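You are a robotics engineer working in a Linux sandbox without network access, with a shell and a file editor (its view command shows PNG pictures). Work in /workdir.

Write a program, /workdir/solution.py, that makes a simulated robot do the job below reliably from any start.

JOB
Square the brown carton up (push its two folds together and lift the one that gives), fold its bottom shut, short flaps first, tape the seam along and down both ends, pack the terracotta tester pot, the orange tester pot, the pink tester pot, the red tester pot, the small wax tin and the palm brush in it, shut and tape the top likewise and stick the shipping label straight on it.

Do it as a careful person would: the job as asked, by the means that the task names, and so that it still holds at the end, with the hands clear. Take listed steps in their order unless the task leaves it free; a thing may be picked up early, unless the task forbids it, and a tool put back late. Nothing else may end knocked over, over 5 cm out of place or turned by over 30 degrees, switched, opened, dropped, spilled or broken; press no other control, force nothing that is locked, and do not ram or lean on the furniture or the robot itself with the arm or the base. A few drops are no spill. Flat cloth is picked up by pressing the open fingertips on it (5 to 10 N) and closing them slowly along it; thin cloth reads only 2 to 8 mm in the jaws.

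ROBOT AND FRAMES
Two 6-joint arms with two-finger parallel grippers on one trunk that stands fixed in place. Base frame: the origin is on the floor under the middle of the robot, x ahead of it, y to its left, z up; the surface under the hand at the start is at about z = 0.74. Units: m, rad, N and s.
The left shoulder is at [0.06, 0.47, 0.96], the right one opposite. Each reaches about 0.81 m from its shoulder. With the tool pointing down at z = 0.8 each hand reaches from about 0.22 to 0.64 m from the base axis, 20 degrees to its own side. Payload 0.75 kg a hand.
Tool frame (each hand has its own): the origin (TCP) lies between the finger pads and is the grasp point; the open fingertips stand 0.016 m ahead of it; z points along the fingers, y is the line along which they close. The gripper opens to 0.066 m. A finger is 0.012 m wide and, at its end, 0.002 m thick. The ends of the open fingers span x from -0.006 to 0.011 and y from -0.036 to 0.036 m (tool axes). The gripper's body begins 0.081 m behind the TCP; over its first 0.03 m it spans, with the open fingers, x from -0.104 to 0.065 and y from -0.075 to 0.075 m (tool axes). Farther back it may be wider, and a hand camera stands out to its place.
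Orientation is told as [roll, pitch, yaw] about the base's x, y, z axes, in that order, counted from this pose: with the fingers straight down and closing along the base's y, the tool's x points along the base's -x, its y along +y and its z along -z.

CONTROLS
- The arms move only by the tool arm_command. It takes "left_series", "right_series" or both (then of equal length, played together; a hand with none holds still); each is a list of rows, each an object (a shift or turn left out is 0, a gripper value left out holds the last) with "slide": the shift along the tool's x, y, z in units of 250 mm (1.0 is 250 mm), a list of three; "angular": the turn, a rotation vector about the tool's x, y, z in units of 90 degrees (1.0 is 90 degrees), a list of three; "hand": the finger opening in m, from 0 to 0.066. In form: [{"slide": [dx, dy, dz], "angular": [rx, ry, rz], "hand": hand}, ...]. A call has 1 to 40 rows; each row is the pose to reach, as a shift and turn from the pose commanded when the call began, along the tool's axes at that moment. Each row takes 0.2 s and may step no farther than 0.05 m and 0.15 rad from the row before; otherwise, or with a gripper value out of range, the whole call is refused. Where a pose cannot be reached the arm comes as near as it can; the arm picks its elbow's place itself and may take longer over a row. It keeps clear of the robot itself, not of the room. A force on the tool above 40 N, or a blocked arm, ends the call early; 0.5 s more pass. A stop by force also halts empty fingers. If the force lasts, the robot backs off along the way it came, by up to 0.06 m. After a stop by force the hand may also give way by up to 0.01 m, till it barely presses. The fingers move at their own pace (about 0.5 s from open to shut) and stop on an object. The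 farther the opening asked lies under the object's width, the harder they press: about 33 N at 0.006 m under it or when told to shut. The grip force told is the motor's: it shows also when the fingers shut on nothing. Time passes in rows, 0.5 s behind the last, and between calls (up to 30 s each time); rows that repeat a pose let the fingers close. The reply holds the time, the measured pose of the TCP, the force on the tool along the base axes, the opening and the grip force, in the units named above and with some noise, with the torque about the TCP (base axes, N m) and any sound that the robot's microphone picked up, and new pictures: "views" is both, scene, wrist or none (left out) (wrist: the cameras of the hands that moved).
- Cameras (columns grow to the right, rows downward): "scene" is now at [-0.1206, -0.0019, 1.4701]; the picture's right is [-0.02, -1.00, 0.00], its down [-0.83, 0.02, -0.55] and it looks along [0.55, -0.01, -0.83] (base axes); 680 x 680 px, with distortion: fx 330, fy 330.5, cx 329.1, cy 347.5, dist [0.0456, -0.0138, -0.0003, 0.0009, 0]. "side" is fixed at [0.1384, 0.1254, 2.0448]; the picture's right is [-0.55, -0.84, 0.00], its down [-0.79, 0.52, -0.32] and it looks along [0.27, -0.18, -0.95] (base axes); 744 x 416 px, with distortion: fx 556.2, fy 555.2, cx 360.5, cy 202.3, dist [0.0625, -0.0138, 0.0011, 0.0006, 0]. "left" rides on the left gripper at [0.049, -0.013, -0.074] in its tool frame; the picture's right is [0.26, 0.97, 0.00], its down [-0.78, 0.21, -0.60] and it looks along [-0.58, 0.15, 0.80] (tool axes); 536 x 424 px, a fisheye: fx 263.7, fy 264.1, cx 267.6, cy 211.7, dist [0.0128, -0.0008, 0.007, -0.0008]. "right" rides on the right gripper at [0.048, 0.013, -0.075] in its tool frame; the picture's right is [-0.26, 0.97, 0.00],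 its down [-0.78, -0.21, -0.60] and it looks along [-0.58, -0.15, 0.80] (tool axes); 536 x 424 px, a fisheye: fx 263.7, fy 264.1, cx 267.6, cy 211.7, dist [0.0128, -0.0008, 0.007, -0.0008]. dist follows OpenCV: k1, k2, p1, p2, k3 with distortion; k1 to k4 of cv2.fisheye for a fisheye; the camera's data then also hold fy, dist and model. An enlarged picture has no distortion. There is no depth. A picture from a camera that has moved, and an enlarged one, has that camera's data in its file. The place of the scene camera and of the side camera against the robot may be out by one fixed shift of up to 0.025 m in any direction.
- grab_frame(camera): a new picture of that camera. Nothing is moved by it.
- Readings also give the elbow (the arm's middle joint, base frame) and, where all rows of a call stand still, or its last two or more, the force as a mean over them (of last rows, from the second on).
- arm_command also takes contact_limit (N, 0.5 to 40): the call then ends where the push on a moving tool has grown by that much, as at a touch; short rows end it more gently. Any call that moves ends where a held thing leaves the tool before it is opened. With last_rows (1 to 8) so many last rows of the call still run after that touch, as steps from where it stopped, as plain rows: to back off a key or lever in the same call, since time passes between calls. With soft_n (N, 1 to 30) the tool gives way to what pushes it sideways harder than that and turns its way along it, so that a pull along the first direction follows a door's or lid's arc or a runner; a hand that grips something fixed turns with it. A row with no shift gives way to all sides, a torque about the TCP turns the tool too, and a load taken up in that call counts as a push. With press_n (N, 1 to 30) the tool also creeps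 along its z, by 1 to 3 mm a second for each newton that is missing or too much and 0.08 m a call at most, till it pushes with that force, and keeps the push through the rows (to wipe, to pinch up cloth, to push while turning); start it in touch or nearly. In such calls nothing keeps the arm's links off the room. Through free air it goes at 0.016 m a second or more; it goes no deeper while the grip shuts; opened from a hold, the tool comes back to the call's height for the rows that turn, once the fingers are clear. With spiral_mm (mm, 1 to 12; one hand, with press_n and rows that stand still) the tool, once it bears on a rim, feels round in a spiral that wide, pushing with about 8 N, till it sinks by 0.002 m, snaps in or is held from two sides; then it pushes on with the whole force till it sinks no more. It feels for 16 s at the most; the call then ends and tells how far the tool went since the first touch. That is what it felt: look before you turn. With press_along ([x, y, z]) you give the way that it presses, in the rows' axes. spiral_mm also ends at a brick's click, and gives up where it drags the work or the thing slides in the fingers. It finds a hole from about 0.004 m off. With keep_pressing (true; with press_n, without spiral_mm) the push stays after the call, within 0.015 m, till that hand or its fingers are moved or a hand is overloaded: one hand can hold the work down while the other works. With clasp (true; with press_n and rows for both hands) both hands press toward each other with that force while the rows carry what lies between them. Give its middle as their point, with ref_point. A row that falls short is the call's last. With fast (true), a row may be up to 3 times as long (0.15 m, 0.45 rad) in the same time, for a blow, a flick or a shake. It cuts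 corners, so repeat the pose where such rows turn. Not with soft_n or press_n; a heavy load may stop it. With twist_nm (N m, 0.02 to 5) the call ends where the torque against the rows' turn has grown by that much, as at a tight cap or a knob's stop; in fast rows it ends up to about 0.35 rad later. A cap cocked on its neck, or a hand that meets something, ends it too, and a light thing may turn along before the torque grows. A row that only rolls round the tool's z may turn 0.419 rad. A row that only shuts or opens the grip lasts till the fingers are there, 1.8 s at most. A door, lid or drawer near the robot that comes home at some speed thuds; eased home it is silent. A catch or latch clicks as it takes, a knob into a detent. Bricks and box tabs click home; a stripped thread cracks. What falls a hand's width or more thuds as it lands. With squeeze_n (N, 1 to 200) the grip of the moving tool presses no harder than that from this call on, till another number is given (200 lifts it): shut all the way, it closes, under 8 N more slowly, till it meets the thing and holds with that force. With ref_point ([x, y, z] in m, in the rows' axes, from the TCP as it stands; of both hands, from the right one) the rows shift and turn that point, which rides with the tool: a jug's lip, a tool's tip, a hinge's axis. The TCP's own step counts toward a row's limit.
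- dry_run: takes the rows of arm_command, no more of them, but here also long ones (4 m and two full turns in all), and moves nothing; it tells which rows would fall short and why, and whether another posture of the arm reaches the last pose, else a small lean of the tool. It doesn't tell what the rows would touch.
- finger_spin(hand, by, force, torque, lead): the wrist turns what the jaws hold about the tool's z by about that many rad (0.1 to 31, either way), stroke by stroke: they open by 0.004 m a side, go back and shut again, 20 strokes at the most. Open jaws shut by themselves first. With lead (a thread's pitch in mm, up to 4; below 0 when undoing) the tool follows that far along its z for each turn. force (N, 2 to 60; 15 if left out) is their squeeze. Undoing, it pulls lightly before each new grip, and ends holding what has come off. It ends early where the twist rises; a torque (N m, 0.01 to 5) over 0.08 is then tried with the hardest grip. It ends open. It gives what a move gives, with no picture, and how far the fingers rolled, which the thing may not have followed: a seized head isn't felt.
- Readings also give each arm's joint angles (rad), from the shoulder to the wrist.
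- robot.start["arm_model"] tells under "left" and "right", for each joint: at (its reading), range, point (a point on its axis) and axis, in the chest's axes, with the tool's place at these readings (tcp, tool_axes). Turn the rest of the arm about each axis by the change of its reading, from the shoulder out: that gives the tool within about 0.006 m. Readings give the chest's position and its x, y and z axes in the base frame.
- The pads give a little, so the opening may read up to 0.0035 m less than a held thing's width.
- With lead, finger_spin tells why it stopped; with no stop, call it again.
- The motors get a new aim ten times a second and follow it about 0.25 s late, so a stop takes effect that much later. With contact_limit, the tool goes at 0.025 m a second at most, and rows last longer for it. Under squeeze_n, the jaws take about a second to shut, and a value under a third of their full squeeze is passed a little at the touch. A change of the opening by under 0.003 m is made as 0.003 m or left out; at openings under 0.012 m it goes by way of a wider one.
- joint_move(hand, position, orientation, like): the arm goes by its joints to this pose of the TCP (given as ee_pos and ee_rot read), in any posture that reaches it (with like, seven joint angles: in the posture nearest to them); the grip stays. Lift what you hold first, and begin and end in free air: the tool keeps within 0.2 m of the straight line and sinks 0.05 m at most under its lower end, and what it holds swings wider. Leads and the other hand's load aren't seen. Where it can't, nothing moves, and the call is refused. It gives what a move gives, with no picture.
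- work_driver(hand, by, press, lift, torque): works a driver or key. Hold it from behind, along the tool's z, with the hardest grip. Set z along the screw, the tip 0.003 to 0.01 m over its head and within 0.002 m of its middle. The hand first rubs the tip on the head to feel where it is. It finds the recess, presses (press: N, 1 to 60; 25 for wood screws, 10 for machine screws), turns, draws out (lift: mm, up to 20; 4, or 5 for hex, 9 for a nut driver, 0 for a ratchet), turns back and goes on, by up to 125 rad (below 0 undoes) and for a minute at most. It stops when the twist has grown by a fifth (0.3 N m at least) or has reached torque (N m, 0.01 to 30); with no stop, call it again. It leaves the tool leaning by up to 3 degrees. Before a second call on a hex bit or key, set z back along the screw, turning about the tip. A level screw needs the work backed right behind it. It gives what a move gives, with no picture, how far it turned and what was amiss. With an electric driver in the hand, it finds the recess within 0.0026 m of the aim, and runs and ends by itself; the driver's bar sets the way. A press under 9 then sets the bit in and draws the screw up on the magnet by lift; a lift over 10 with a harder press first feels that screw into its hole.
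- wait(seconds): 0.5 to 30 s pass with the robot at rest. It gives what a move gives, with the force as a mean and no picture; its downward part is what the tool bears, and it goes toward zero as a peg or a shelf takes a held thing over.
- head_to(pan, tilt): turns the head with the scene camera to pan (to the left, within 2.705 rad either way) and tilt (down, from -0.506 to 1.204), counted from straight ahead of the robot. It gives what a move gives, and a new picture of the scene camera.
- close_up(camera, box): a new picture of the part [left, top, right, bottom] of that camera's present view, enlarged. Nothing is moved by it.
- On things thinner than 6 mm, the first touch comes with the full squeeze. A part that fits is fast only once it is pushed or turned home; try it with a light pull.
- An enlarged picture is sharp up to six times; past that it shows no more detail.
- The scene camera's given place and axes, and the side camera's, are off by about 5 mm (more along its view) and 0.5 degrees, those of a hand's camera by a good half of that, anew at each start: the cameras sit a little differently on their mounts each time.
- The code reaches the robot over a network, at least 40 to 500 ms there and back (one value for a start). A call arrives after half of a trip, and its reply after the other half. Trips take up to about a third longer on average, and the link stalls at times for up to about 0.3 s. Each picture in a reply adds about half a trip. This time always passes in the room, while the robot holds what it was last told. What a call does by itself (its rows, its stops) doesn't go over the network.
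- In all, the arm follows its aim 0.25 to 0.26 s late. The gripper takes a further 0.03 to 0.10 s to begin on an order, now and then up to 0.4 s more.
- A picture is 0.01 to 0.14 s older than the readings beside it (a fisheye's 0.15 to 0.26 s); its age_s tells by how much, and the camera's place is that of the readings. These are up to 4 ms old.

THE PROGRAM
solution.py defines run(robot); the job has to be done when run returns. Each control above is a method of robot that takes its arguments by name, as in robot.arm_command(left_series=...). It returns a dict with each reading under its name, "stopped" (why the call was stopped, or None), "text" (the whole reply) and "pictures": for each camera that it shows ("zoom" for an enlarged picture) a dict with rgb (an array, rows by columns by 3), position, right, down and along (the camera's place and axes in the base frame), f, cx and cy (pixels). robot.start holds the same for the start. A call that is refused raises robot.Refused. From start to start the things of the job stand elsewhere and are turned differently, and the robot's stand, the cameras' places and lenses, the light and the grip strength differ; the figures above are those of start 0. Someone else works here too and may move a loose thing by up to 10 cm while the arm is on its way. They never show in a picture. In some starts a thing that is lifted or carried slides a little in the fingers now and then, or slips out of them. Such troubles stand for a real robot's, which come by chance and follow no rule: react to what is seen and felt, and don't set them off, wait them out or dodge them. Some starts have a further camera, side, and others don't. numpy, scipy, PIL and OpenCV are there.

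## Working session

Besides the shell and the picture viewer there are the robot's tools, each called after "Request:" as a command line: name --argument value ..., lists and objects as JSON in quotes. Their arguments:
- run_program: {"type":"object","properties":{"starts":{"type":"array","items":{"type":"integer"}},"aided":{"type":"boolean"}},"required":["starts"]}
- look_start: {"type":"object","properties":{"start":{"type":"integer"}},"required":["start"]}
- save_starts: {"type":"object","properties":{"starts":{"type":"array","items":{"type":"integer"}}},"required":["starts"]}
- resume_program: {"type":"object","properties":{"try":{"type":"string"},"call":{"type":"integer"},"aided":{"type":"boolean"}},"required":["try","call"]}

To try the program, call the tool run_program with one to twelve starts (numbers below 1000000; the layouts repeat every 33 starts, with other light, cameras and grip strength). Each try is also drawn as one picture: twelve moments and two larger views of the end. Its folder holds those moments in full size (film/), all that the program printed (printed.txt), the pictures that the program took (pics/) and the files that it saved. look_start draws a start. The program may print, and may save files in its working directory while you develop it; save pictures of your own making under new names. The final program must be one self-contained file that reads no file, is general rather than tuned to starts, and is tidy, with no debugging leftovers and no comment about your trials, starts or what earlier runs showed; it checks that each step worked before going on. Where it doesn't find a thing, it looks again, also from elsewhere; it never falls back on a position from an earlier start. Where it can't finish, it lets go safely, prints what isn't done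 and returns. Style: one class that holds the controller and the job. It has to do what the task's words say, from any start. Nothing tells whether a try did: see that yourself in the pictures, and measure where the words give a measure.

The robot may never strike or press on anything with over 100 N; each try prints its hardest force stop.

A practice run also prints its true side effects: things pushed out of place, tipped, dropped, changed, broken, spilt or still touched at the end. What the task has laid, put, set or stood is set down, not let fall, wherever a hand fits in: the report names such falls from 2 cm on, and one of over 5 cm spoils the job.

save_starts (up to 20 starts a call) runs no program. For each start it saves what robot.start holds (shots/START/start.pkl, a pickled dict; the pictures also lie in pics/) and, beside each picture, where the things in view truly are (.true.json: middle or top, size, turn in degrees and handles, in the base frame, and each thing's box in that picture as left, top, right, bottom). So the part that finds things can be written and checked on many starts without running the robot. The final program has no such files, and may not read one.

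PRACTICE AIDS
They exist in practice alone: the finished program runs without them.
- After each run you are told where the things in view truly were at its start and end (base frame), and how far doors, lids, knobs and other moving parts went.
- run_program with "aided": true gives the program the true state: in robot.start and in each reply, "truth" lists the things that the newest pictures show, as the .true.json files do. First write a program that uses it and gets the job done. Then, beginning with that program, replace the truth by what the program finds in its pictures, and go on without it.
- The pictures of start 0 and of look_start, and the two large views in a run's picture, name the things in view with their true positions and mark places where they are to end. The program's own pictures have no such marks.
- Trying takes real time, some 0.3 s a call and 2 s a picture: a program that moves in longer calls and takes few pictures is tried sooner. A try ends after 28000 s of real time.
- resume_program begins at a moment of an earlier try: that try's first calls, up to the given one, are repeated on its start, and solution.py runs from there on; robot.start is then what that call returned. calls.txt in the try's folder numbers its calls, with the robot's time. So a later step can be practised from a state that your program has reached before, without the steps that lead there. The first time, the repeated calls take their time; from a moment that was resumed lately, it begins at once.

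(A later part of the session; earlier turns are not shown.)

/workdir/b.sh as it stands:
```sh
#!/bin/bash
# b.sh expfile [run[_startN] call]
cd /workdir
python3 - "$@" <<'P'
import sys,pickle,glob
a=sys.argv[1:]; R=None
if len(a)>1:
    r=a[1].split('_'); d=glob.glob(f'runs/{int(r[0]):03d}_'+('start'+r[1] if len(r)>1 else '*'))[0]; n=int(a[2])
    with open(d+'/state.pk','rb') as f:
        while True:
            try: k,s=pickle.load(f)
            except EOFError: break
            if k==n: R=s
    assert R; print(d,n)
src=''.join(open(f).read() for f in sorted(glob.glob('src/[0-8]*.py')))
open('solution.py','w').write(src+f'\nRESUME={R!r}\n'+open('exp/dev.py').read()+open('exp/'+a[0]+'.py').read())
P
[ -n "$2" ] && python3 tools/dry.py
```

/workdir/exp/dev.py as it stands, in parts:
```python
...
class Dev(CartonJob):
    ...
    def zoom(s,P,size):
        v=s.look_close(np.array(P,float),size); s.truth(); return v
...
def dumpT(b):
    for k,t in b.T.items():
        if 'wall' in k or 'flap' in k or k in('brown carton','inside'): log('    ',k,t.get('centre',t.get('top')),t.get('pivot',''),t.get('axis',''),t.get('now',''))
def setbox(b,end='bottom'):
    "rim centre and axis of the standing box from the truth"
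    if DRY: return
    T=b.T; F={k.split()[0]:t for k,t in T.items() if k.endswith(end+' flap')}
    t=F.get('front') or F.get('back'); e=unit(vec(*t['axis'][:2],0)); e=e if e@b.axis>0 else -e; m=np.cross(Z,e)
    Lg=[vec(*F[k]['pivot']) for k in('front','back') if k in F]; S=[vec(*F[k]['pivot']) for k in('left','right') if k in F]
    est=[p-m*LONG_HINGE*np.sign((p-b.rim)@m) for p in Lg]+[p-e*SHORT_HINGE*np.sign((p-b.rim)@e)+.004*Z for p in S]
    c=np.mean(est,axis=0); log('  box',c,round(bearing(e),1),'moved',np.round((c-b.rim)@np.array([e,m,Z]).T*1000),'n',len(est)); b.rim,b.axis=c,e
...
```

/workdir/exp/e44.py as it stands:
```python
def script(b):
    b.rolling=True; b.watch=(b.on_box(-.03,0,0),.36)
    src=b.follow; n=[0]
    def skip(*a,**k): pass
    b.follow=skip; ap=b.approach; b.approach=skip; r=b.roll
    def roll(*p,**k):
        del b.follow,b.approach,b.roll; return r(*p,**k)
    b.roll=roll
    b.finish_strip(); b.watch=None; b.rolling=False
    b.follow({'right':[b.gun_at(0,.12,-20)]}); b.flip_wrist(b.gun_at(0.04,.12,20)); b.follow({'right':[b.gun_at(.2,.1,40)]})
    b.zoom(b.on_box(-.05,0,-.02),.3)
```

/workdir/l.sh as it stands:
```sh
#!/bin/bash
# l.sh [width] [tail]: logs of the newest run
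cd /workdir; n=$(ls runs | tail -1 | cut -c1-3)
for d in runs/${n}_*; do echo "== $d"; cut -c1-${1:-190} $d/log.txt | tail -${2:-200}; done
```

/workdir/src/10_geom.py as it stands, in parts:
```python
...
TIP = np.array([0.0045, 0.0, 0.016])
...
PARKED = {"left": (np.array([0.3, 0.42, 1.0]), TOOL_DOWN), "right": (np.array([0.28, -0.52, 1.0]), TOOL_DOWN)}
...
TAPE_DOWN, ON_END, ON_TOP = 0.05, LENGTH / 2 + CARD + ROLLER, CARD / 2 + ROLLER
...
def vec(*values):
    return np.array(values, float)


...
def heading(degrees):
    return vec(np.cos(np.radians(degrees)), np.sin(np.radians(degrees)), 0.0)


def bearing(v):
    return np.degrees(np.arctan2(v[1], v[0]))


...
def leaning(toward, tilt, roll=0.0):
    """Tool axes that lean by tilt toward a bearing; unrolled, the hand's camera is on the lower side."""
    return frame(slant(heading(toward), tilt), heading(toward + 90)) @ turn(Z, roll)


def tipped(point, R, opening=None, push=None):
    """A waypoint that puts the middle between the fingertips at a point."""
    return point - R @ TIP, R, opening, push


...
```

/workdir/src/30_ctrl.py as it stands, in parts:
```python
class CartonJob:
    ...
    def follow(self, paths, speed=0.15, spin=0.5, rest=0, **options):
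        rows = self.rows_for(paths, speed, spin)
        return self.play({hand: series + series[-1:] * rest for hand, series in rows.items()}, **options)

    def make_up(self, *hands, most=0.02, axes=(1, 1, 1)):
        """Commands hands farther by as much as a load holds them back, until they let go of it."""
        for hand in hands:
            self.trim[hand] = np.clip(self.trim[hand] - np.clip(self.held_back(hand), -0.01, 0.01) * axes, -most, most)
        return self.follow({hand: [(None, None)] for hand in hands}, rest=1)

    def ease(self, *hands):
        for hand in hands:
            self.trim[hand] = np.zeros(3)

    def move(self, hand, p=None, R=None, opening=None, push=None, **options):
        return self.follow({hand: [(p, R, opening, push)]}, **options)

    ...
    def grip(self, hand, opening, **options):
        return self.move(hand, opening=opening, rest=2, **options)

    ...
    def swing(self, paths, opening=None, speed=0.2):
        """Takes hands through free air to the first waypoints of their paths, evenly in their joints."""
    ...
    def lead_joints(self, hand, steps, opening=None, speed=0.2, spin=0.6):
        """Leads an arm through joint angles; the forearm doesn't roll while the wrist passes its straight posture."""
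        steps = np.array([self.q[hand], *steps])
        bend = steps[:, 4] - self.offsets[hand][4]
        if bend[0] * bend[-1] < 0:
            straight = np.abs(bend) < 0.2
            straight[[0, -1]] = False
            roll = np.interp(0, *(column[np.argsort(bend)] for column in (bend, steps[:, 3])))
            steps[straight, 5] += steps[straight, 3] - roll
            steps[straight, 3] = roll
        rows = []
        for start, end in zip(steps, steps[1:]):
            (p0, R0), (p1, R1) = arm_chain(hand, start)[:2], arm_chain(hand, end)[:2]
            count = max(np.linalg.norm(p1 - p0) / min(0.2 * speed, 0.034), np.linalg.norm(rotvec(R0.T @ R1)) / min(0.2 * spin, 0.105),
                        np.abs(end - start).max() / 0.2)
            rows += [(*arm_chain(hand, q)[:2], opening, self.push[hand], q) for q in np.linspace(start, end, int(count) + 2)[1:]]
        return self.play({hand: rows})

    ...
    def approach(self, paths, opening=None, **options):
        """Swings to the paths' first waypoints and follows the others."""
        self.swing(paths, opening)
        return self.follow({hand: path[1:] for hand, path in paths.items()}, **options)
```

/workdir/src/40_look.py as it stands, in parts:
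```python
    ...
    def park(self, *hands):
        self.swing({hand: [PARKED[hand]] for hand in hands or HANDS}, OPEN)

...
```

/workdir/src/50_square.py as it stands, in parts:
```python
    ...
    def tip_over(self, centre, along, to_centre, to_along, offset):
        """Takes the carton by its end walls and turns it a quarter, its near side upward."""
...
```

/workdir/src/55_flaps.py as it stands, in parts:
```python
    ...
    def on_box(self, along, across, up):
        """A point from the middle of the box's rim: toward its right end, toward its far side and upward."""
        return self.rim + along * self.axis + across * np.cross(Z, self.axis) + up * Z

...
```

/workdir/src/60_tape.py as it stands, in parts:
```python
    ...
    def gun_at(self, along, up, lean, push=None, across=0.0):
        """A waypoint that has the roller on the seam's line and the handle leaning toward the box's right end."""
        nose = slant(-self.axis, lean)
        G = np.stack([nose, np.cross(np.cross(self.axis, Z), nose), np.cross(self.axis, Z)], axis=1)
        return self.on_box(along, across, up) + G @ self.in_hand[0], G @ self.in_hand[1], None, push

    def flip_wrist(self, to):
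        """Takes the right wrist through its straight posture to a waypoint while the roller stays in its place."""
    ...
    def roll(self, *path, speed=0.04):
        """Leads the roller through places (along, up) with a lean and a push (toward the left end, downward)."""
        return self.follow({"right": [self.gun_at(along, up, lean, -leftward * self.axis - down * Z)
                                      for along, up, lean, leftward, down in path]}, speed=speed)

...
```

View /workdir/tmp/m.png

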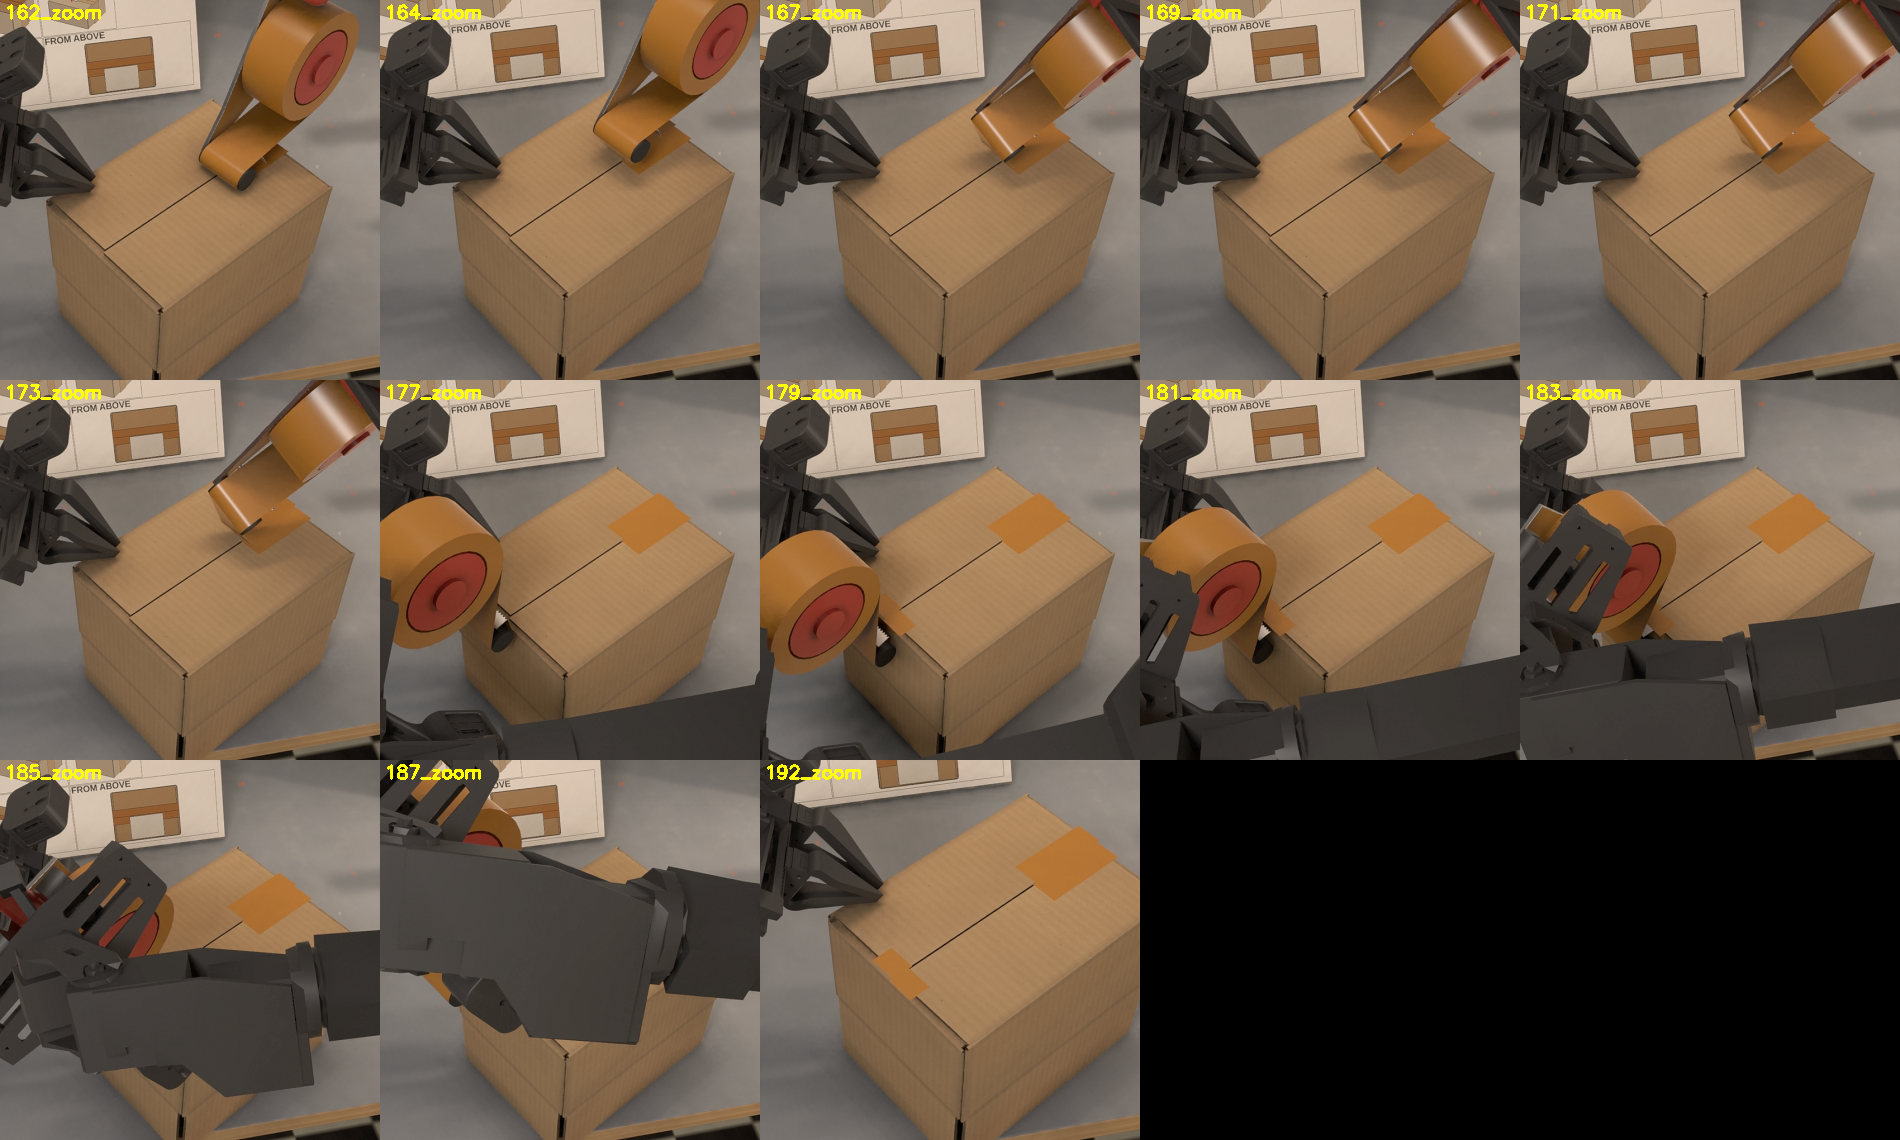

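```bash
cd /workdir && python3 - <<'E'
s=open('src/30_ctrl.py').read()
s=s.replace("""            straight = np.abs(bend) < 0.2
""","""            self.ease(hand)
            straight = np.abs(bend) < 0.2
""")
open('src/30_ctrl.py','w').write(s)
E
sed -i 's/    b.zoom(b.on_box(-.05,0,-.02),.3)/    b.zoom(b.on_box(-.05,0,-.02),.3); b.follow({"left":[(b.aim["left"][0]+.03*Z,None,None,0)]}); b.swing({"left":[tipped(b.on_box(-.22,0,.03),leaning(-60,65))]}); b.look("left"); b.swing({"left":[PARKED["left"]]}); b.zoom(b.on_box(-.11,0,-.02),.2)/' exp/e44.py
./b.sh e44 59 126
```

```text
runs/059_start22 126
DRY t=55 ok
```

Request:
resume_program --try "059_start22" --call 126 --aided true

```text
start 22: the program ran to its end; ended at 383 s after 34 calls; force stops 0; side effects: kit gun is still touched; picture: runs/062_start22/film.png
truly, at the start (base frame, m): brown carton middle [0.48, -0.005, 0.742], turned -90.0 degrees; terracotta tester pot middle [0.656, 0.117, 0.766], turned 44.0 degrees; brown carton inside top [0.435, -0.005, 0.823], turned -90.0 degrees; orange tester pot middle [0.316, 0.181, 0.766], turned 121.0 degrees; pink tester pot middle [0.449, 0.139, 0.766], turned -119.0 degrees; red tester pot middle [0.467, 0.268, 0.766], turned -69.0 degrees; small wax tin middle [0.548, 0.328, 0.754], turned -126.0 degrees; palm brush middle [0.35, 0.31, 0.771], turned 65.0 degrees; shipping label middle [0.64, 0.225, 0.815], turned -90.0 degrees; brown carton left bottom flap middle [0.393, 0.025, 0.748], turned to 0.0 degrees (shut 90.0, open 0.0); brown carton front bottom flap middle [0.389, -0.005, 0.742], turned to 0.0 degrees (shut 90.0, open 0.0); brown carton left wall middle [0.48, 0.025, 0.748], turned to 2.0 degrees (shut 90.0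, open 0.0); brown carton back bottom flap middle [0.389, -0.165, 0.751], turned to 0.0 degrees (shut 90.0, open 0.0); brown carton back wall middle [0.48, -0.165, 0.751], turned to 178.0 degrees (shut 90.0, open 0.0); brown carton left top flap middle [0.567, 0.025, 0.748], turned to 0.0 degrees (shut 90.0, open 0.0); brown carton front top flap middle [0.571, -0.005, 0.742], turned to 0.0 degrees (shut 90.0, open 0.0)
truly, at the end (base frame, m): brown carton middle [0.324, -0.222, 0.871], turned -60.0 degrees; terracotta tester pot middle [0.656, 0.117, 0.766], turned 44.0 degrees; brown carton inside top [0.395, -0.182, 0.916], turned -60.0 degrees; orange tester pot middle [0.316, 0.181, 0.766], turned 121.0 degrees; pink tester pot middle [0.449, 0.139, 0.766], turned -119.0 degrees; red tester pot middle [0.467, 0.268, 0.766], turned -69.0 degrees; small wax tin middle [0.548, 0.328, 0.754], turned -126.0 degrees; palm brush middle [0.35, 0.31, 0.771], turned 65.0 degrees; shipping label middle [0.64, 0.225, 0.815], turned -90.0 degrees; red tape gun middle [0.568, -0.476, 1.091], turned 125.0 degrees; brown carton right bottom flap middle [0.432, -0.244, 0.918], turned to 90.0 degrees (shut 90.0, open 0.0); brown carton right wall middle [0.452, -0.28, 0.871], turned to 88.8 degrees (shut 90.0, open 0.0); spindle middle [0.415, -0.665, 0.808], turned -90.0 degrees; brown carton back bottom flap middle [0.433, -0.164, 0.922], turned to 90.3 degrees (shut 90.0, open 0.0); cracked spindle middle [0.57, -0.753, 0.818], turned -90.0 degrees; brown carton front bottom flap middle [0.36, -0.202, 0.922], turned to 90.2 degrees (shut 90.0, open 0.0)
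truly, parts that move: brown carton left bottom flap turns from 90 (shut) to 0 (open) degrees: 0 at the start, 0 to 90 on the way, 90 at the end; brown carton front bottom flap turns from 90 (shut) to 0 (open) degrees: 0 at the start, 0 to 90.3 on the way, 90.2 at the end; brown carton left wall turns from 90 (shut) to 0 (open) degrees: 2 at the start, 2 to 88.8 on the way, 88.8 at the end; brown carton back bottom flap turns from 90 (shut) to 0 (open) degrees: 0 at the start, 0 to 90.3 on the way, 90.3 at the end; brown carton back wall turns from 90 (shut) to 0 (open) degrees: 178 at the start, 91.2 to 178 on the way, 91.2 at the end; brown carton left top flap turns from 90 (shut) to 0 (open) degrees: 0 at the start, 0 to 0 on the way, -0 at the end; brown carton front top flap turns from 90 (shut) to 0 (open) degrees: 0 at the start, 0 to 0 on the way, 0 at the end; brown carton right bottom flap turns from 90 (shut) to 0 (open) degrees: 90 at the start, 90 to 90 on the way, 90 at the end
```

```bash
cd /workdir && ./l.sh 220 | sed 's/brown carton/bc/; s/red tape gun/gun/; s/| gun [^|]*//' | grep -v "y-60.0 t90" | head -70; python3 tools/m.py last -k zoom -c 6 -s 320; ls runs/062_start22/pics | grep left | tail -2
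```

```text
== runs/062_start22
#127 t=325 r tip=[ 0.477 -0.281  1.109] d=[-4  0 -1] dR=[0 1 0] F=[  1   0 -10] o=21.7 g=33
    roller [28. -4. 33.] gun true-model [6. 4. 5.] axis [  0. -57.   1.]
#129 t=333 r tip=[ 0.416 -0.176  1.131] d=[-3 -1 -6] dR=[0 1 0] F=[-4 -6 -9] o=21.7 g=33
#130 t=334 r tip=[ 0.422 -0.184  1.12 ] d=[-2 -1 -7] dR=[0 1 0] F=[6 7 0] o=21.7 g=32
    roller [40. -3. 17.] gun true-model [-0.  4.  7.] axis [ -0. -57.   1.]
#132 t=335 r tip=[ 0.421 -0.185  1.121] d=[-3 -3 -6] dR=[-1  1  0] F=[ -2   0 -10] o=21.7 g=33
    roller [41. -5. 18.] gun true-model [-0.  4.  7.] axis [  0. -57.   1.]
#134 t=339 r tip=[ 0.362 -0.085  1.108] d=[-15   9  -5] dR=[ 2  3 -1] F=[ 0 -7  1] o=21.7 g=33
    ['heard: rip, rip, rip']
    roller [-56.  -8.   9.] gun true-model [-1.  2.  7.] axis [ -1. -57.   2.]
#136 t=343 r tip=[0.308 0.01  1.079] d=[-11   4  -8] dR=[1 3 0] F=[  0 -12  -1] o=22.1 g=33
    ['heard: rip, rip']
    roller [-110.   -8.    5.] gun true-model [-1.  0.  7.] axis [ -0. -57.   2.]
#138 t=346 r tip=[0.286 0.052 1.036] d=[ -5   2 -10] dR=[0 2 0] F=[  1 -15  -5] o=21.7 g=33
    roller [-130.   -3.  -15.] gun true-model [-3. -1.  5.] axis [ -0. -57.   2.]
#140 t=348 r tip=[0.286 0.055 0.995] d=[ 1 -2  2] dR=[-1  1  0] F=[-1  5  0] o=21.9 g=33
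    roller [-124.   -0.  -48.] gun true-model [-2. -0.  4.] axis [ -0. -57.   1.]
#142 t=350 r tip=[0.3   0.035 1.018] d=[ 6 -3  5] dR=[-1  0  0] F=[-1 17 -4] o=22.1 g=33
    roller [-120.    3.  -45.] gun true-model [-3. -0.  3.] axis [  0. -57.   0.]
#144 t=352 r tip=[0.313 0.013 1.036] d=[ 7 -2  5] dR=[-2 -1  0] F=[-1 16 -4] o=22.1 g=33
    ['heard: snap']
    roller [-120.    5.  -45.] gun true-model [-3. -0.  4.] axis [  0. -57.   0.]
#146 t=354 r tip=[ 0.325 -0.01   1.051] d=[6 0 7] dR=[-1 -1  1] F=[-1 14 -2] o=22.2 g=33
    roller [-123.    5.  -43.] gun true-model [-2. -0.  4.] axis [  1. -57.  -0.]
#148 t=357 r tip=[0.306 0.023 1.155] d=[1 0 0] dR=[-1  0  0] F=[ -2 -15 -12] o=22.1 g=33
    roller [-165.    1.   60.] gun true-model [-3. -0.  4.] axis [ -0. -57.   1.]
#150 t=359 r tip=[ 0.405 -0.151  1.218] d=[ 1 -3 -5] dR=[-1  0  0] F=[5 9 2] o=22.1 g=33
#151 t=368 r tip=[ 0.481 -0.291  1.191] d=[-4 -1 -6] dR=[0 1 0] F=[ -7  -3 -10] o=21.7 g=33
#152 t=370 r tip=[ 0.585 -0.474  1.128] d=[-3 -3 -7] dR=[0 1 0] F=[-11   4  -9] o=21.7 g=33
#154 t=372 l tip=[ 0.42  -0.1    0.955] d=[3 2 0] dR=[0 0 0] F=[ 2  0 -4] o=10.3 g=0
#155 t=376 l tip=[0.286 0.006 0.954] d=[-1 -2  2] dR=[0 0 0] F=[ 3 -6 -3] o=10.3 g=0
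#156 joints l by 0.01 in 0.9s [-1  0  2] [ 0.  -0.1 -0.3] 
#158 t=382 l tip=[0.296 0.421 0.983] d=[ 0  1 -1] dR=[0 0 0] F=[ 5 -3  1] o=10.3 g=0
#159 joints l by 0.00 in 0.8s [-1  2 -1] [0.3 0.2 0. ] 
runs/062_start22 14
195_left.json
195_left.png
```

View /workdir/tmp/m.png

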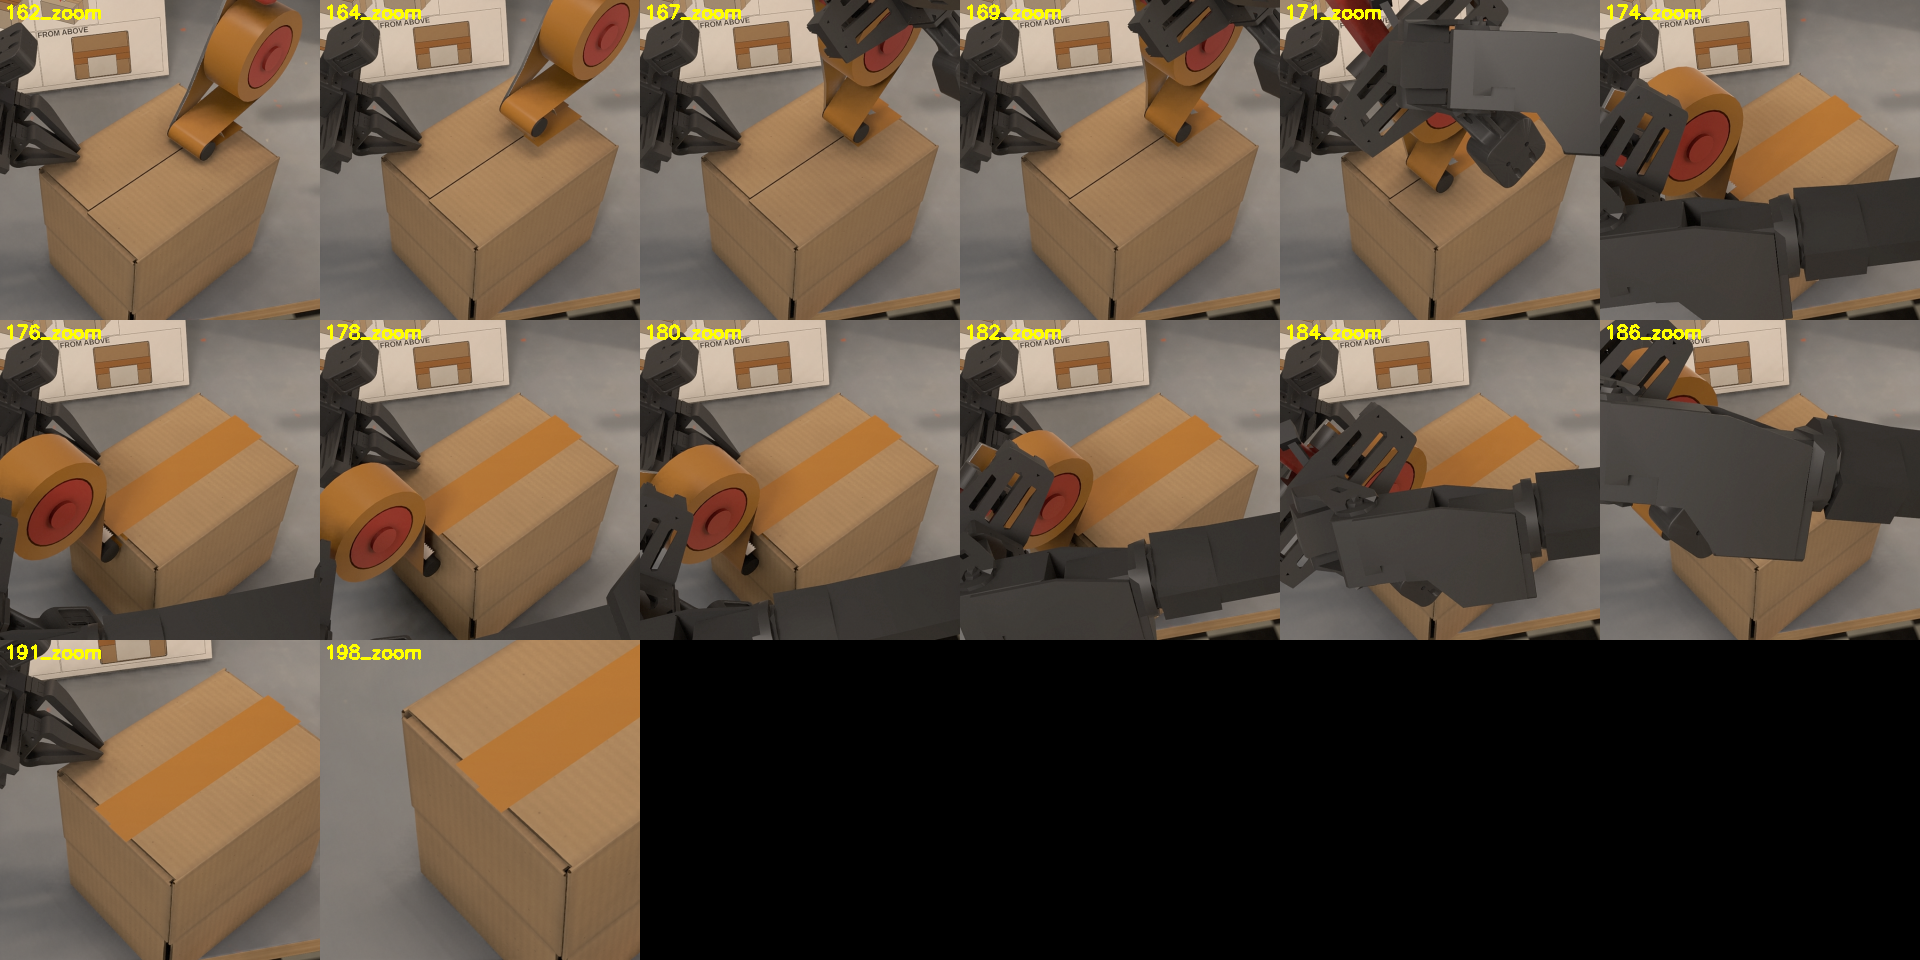

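```bash
cd /workdir && cat > exp/e45.py <<'E'
def script(b):
    b.rolling=True; b.watch=(b.on_box(-.115,0,-.02),.16); self=b
    self.roll((-0.1, ON_TOP, -48, 0.5, 3))
    self.roll((0.005 - ON_END, ON_TOP - 0.002, -55, 0, 1.5))
    self.roll((-ON_END, -0.002, -60, -2, 1))
    self.roll((-ON_END, -0.01, -62, -5, 1))
    self.roll((-ON_END, -0.03, -62, -5, 1))
    self.roll((-ON_END, -0.055, -62, -5, 1))
    self.roll((-ON_END-.03, -0.055, -62, 0, 0))
    self.roll((-ON_END, -0.055, -62, -5, 0))
    self.roll((-ON_END, -0.055, -38, -4, 0))
    self.roll((-ON_END-.04, -0.04, -55, 0, 0))
E
./b.sh e45 62 135
```

```text
runs/062_start22 135
DRY t=20 ok
```

Request:
resume_program --try "062_start22" --call 135 --aided true

```text
start 22: the program ran to its end; ended at 362 s after 20 calls; force stops 0; side effects: kit carton back bottom is still touched; kit gun is still touched; picture: runs/063_start22/film.png
truly, at the start (base frame, m): brown carton middle [0.48, -0.005, 0.742], turned -90.0 degrees; terracotta tester pot middle [0.656, 0.117, 0.766], turned 44.0 degrees; brown carton inside top [0.435, -0.005, 0.823], turned -90.0 degrees; orange tester pot middle [0.316, 0.181, 0.766], turned 121.0 degrees; pink tester pot middle [0.449, 0.139, 0.766], turned -119.0 degrees; red tester pot middle [0.467, 0.268, 0.766], turned -69.0 degrees; small wax tin middle [0.548, 0.328, 0.754], turned -126.0 degrees; palm brush middle [0.35, 0.31, 0.771], turned 65.0 degrees; shipping label middle [0.64, 0.225, 0.815], turned -90.0 degrees; brown carton left bottom flap middle [0.393, 0.025, 0.748], turned to 0.0 degrees (shut 90.0, open 0.0); brown carton front bottom flap middle [0.389, -0.005, 0.742], turned to 0.0 degrees (shut 90.0, open 0.0); brown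 carton left wall middle [0.48, 0.025, 0.748], turned to 2.0 degrees (shut 90.0, open 0.0); brown carton back bottom flap middle [0.389, -0.165, 0.751], turned to 0.0 degrees (shut 90.0, open 0.0); brown carton back wall middle [0.48, -0.165, 0.751], turned to 178.0 degrees (shut 90.0, open 0.0); brown carton left top flap middle [0.567, 0.025, 0.748], turned to 0.0 degrees (shut 90.0, open 0.0); brown carton front top flap middle [0.571, -0.005, 0.742], turned to 0.0 degrees (shut 90.0, open 0.0)
truly, at the end (base frame, m): brown carton middle [0.326, -0.223, 0.871], turned -60.0 degrees; terracotta tester pot middle [0.656, 0.117, 0.766], turned 44.0 degrees; brown carton inside top [0.396, -0.182, 0.916], turned -60.0 degrees; orange tester pot middle [0.316, 0.181, 0.766], turned 121.0 degrees; pink tester pot middle [0.449, 0.139, 0.766], turned -119.0 degrees; red tester pot middle [0.467, 0.268, 0.766], turned -69.0 degrees; small wax tin middle [0.548, 0.328, 0.754], turned -126.0 degrees; palm brush middle [0.35, 0.31, 0.771], turned 65.0 degrees; shipping label middle [0.64, 0.225, 0.815], turned -90.0 degrees; red tape gun middle [0.27, 0.037, 1.005], turned -61.0 degrees; brown carton left bottom flap middle [0.361, -0.122, 0.918], turned to 90.0 degrees (shut 90.0, open 0.0); brown carton back bottom flap middle [0.434, -0.164, 0.922], turned to 90.3 degrees (shut 90.0, open 0.0); brown carton back wall middle [0.469, -0.143, 0.871], turned to 91.2 degrees (shut 90.0, open 0.0); brown carton left wall middle [0.341, -0.086, 0.871], turned to 88.8 degrees (shut 90.0, open 0.0); brown carton front bottom flap middle [0.361, -0.202, 0.922], turned to 90.2 degrees (shut 90.0, open 0.0); brown carton right bottom flap middle [0.433, -0.244, 0.918], turned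 to 90.0 degrees (shut 90.0, open 0.0)
truly, parts that move: brown carton left bottom flap turns from 90 (shut) to 0 (open) degrees: 0 at the start, 0 to 90 on the way, 90 at the end; brown carton front bottom flap turns from 90 (shut) to 0 (open) degrees: 0 at the start, 0 to 90.3 on the way, 90.2 at the end; brown carton left wall turns from 90 (shut) to 0 (open) degrees: 2 at the start, 2 to 88.8 on the way, 88.8 at the end; brown carton back bottom flap turns from 90 (shut) to 0 (open) degrees: 0 at the start, 0 to 90.3 on the way, 90.3 at the end; brown carton back wall turns from 90 (shut) to 0 (open) degrees: 178 at the start, 91.2 to 178 on the way, 91.2 at the end; brown carton left top flap turns from 90 (shut) to 0 (open) degrees: 0 at the start, 0 to 0 on the way, 0 at the end; brown carton front top flap turns from 90 (shut) to 0 (open) degrees: 0 at the start, 0 to 0 on the way, 0 at the end; brown carton right bottom flap turns from 90 (shut) to 0 (open) degrees: 90 at the start, 90 to 90 on the way, 90 at the end
```

```bash
cd /workdir && ./l.sh 220 | sed 's/brown carton/bc/; s/red tape gun/gun/; s/| gun [^|]*//' | grep -v "y-60.0 t90" | head -70; python3 tools/m.py last -k zoom -c 4 -s 450
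```

```text
== runs/063_start22
#136 t=343 r tip=[0.308 0.01  1.079] d=[-11   4  -9] dR=[1 3 0] F=[  0 -12  -1] o=22.1 g=33
    ['heard: rip, rip']
    roller [-110.   -8.    5.] gun true-model [-1.  0.  7.] axis [ -0. -57.   2.]
#138 t=345 r tip=[0.29  0.042 1.057] d=[ -9   2 -13] dR=[1 3 0] F=[  0 -15  -7] o=21.7 g=33
    roller [-127.   -7.   -2.] gun true-model [-3.  0.  5.] axis [ -0. -57.   2.]
#140 t=347 r tip=[0.287 0.054 1.038] d=[-1 -2 -4] dR=[0 1 0] F=[  0 -14  -6] o=21.7 g=33
    roller [-124.   -2.   -6.] gun true-model [-3. -0.  4.] axis [ -0. -57.   1.]
#142 t=348 r tip=[0.287 0.055 1.031] d=[ 3 -6  4] dR=[-1  0 -1] F=[-1 -4 -3] o=22.2 g=33
    ['heard: rip']
    roller [-119.   -0.   -6.] gun true-model [-4. -1.  3.] axis [ -1. -57.   1.]
#144 t=350 r tip=[0.287 0.056 1.009] d=[ 4 -7  4] dR=[-2  0 -1] F=[-3  6 -1] o=22.3 g=33
    ['heard: rip']
    roller [-118.   -0.  -26.] gun true-model [-3. -1.  2.] axis [ -1. -57.   1.]
#146 t=352 r tip=[0.287 0.056 0.983] d=[ 4 -7  3] dR=[-2  0 -1] F=[-2  2 -1] o=22.3 g=33
    ['heard: rip']
    roller [-118.   -0.  -52.] gun true-model [-3. -1.  0.] axis [ -1. -57.   1.]
#148 t=354 r tip=[0.267 0.086 0.983] d=[ 0  1 -1] dR=[0 0 0] F=[  0 -17  -4] o=22.3 g=33
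    roller [-156.    1.  -56.] gun true-model [-4. -2.  2.] axis [  0. -57.   0.]
#150 t=355 r tip=[0.292 0.055 0.987] d=[11 -8  9] dR=[-2 -1 -1] F=[-3 21 -6] o=22.8 g=33
    roller [-113.    5.  -46.] gun true-model [-4. -1.  1.] axis [ -1. -57.   0.]
#152 t=358 r tip=[0.319 0.005 1.035] d=[ 13 -11  10] dR=[-4 -2  0] F=[-2 17 -4] o=22.9 g=33
    ['heard: snap']
    roller [-109.    6.  -45.] gun true-model [-4. -0.  2.] axis [  0. -57.   0.]
#154 t=361 r tip=[0.27  0.082 1.015] d=[ 0  2 -1] dR=[0 0 0] F=[  1 -18  -6] o=22.9 g=33
    roller [-167.    1.  -41.] gun true-model [-4. -2.  1.] axis [  0. -57.   0.]
runs/063_start22 11
```

View /workdir/tmp/m.png

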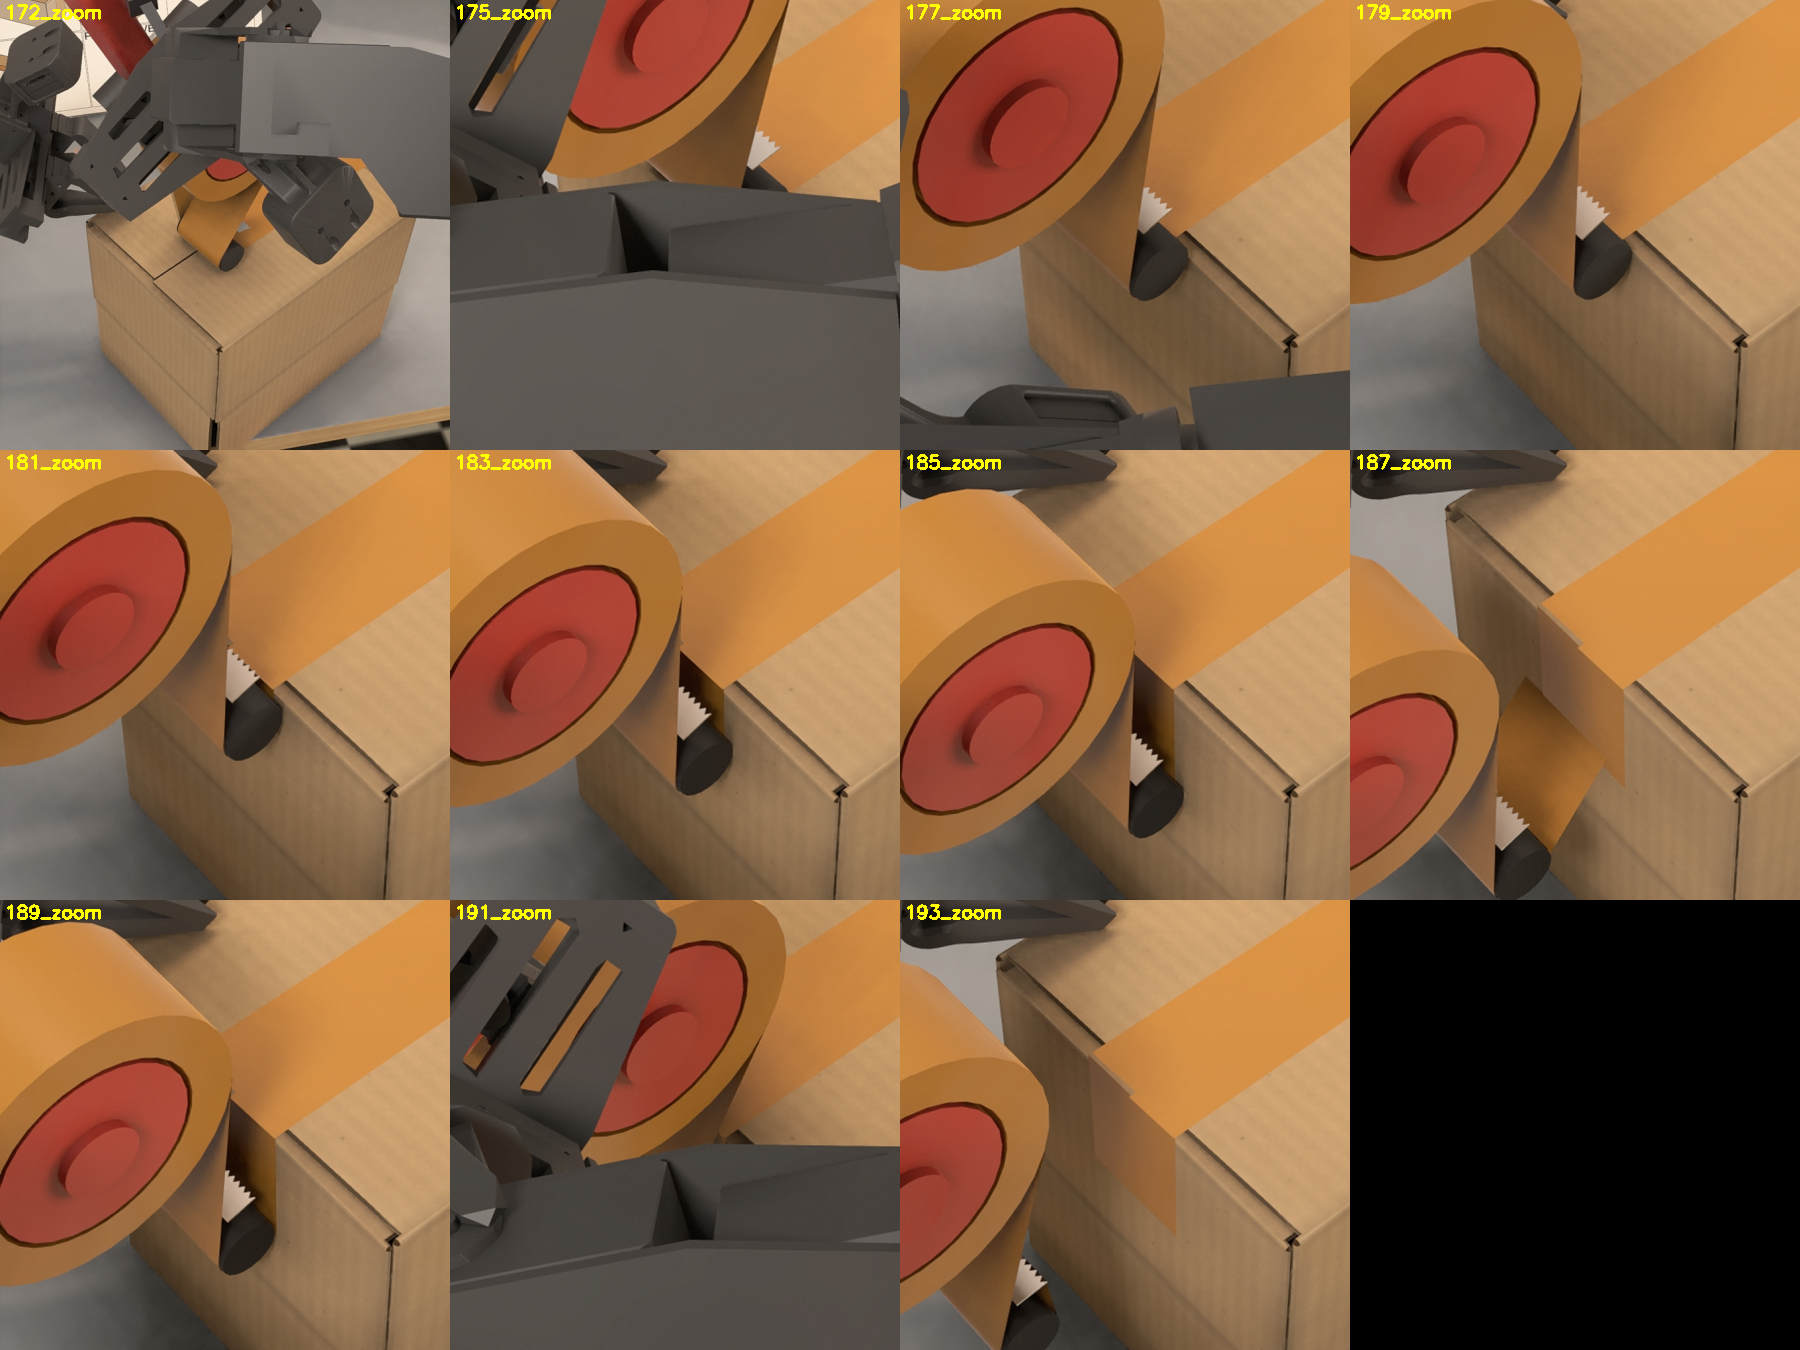

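```bash
cd /workdir && python3 - <<'E'
s=open('src/60_tape.py').read()
a=s.index("        self.roll((0.005 - ON_END, ON_TOP - 0.002")
s=s[:a]+'''        self.roll((0.005 - ON_END, ON_TOP - 0.002, -55, 0, 1.5), (-ON_END, -0.002, -60, -2, 1), (-ON_END, -0.01, -62, -5, 1))
        self.roll((-ON_END, -TAPE_DOWN, -62, -5, 1))
        self.roll((-ON_END, -TAPE_DOWN, -36, -3, 0))
        self.roll((-ON_END - 0.03, 0.01 - TAPE_DOWN, -36, 0, 0), (-ON_END - 0.03, 0.06, -30, 0, 0), (0.03, 0.08, -20, 0, 0), speed=0.1)
        self.follow({"left": [holding(0.03, 0)]})
        self.swing({"left": [PARKED["left"]]})
        self.flip_wrist(self.gun_at(0.04, 0.08, 20))

    def put_gun_back(self):
        roller, G = self.gun
        p, R = roller + G @ self.in_hand[0], G @ self.in_hand[1]
        self.roll((0.2, 0.06, 40, 0, 0), speed=0.15)
        self.approach({"right": [(p + 0.16 * Z, R), (p + 0.025 * Z, R)]}, speed=0.1)
        self.contact["right"] = TIP
        self.make_up("right")
        self.move("right", p - 0.002 * Z, speed=0.03)
        self.grip("right", 0.05)
        self.ease("right")
        self.follow({"right": [(p + 0.02 * Z - 0.03 * R[:, 2], R), (p + 0.16 * Z, R)]})
'''
open('src/60_tape.py','w').write(s)
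E
cat > exp/e46.py <<'E'
def script(b):
    b.quiet=True; self=b
    def holding(up, push=None):
        return tipped(self.on_box(-0.06, 0.058, up), leaning(bearing(self.axis) - 41, 60), 0.01, push)
    self.roll((-ON_END - 0.03, 0.06, -30, 0, 0), (0.03, 0.08, -20, 0, 0), speed=0.1)
    self.follow({"left": [holding(0.03, 0)]})
    self.swing({"left": [PARKED["left"]]})
    self.flip_wrist(self.gun_at(0.04, 0.08, 20)); b.quiet=False; b.rolling=False
    b.watch=(vec(.48,-.4,.84),.4)
    b.put_gun_back()
    b.swing({'right':[PARKED['right']]}); b.watch=(vec(.40,-.12,.9),.6); b.zoom(*b.watch); setbox(b)
    b.tip_over(b.rim-.051*Z,b.axis,vec(.44,-.16,.74+.0834),heading(-73),(0,-.01))
    b.park(); dumpT(b)
E
./b.sh e46 63 155; cat src/40_look.py
```

```text
runs/063_start22 155
DRY #166: joint step 0.77
DRY #174: joint step 1.01
DRY t=88 ok

    # ------------------------------------------------------------------ looking

    def view_of(self, camera, picture):
        view = dict(picture, camera=camera, q=self.joints(camera) if camera in HANDS else None)
        return set_place(view, self.offsets, self.mounts)

    def look(self, camera):
        return self.view_of(camera, self.call("grab_frame", camera=camera)["pictures"][camera])

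    def look_close(self, point, size):
        """An enlarged scene picture, about size wide at the point."""
        lens = set_place(self.lens, self.offsets, self.mounts)
        middle, half = project(lens, point), lens["f"] * size / 2 / ((point - lens["p"]) @ lens["R"][:, 2])
        box = np.clip(np.r_[middle - half, middle + half], 0, lens["rgb"].shape[0]).astype(int)
        return self.view_of("scene", self.call("close_up", camera="scene", box=box.tolist())["pictures"]["zoom"])

    def turn_head(self, pan, tilt):
        self.lens = self.view_of("scene", self.call("head_to", pan=pan, tilt=tilt)["pictures"]["scene"])
        return self.lens

    def park(self, *hands):
        self.swing({hand: [PARKED[hand]] for hand in hands or HANDS}, OPEN)

    def survey_poses(self, hand, middle, count):
        """Poses, as unlike each other as can be, from which the hand's camera sees the flat carton."""
        found = []
        for toward, tilt, roll in itertools.product(range(0, 360, 20), (5, 20, 35, 50), range(0, 360, 20)):
            sight = slant(heading(toward), tilt)
            R = frame(sight, heading(roll)) @ turn(Y, 22)
            p = middle - 0.36 * sight - R @ HAND_CAMERA
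            wrist = p - WRIST_TO_TCP * R[:, 2]
            q = (postures(hand, p, R) + [None])[0]
            if p[2] > 0.88 and 0.25 < p[0] < 0.56 and 0.18 < wrist[0] < 0.56 and joint_margin(q) > 0.25 and q[4] > 0.37:
                if abs(q[3]) < 1.3 and abs(q[5]) < 2.2 and abs(wrist[1] + SHOULDER[hand][1]) > 0.3:
                    found.append((q * [2, 2, 2, 1, 1.5, 0.7], (p, R)))
        spots = np.array([spot for spot, _ in found])
        chosen = [int(np.linalg.norm(spots - spots.mean(axis=0), axis=1).argmin())]
        while len(chosen) < count:
            chosen.append(int(np.linalg.norm(spots[:, None] - spots[chosen], axis=2).min(axis=1).argmax()))
        return [found[k][1] for k in sorted(chosen, key=lambda k: spots[k][5])]

    def survey(self):
        """Finds the flat carton and calibrates the arms and the cameras on it."""
        self.park()
        for pan, tilt in ((HEAD_PAN, HEAD_TILT), (0.2, 1.0), (-0.6, 0.9)):
            place = find_flat(self.turn_head(pan, tilt))
            if place is not None:
                break
        else:
            raise RuntimeError("the flat carton is not to be seen")
        if pan != HEAD_PAN:
            self.turn_head(HEAD_PAN, HEAD_TILT)
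        middle = vec(place[0], place[1], TABLE)
        views = [self.look_close(middle, 0.5)]
        for hand in HANDS:
            for goal in self.survey_poses(hand, middle, 6):
                self.swing({hand: [goal]})
                views.append(self.look(hand))
            self.park(hand)
        self.flat, offsets, self.mounts, counts = calibrate(views, place)
        for hand in HANDS:
            self.q[hand] = self.q[hand] + offsets[hand] - self.offsets[hand]
            self.aim[hand], self.offsets[hand] = arm_chain(hand, self.q[hand])[:2], offsets[hand]
        return views, counts
```

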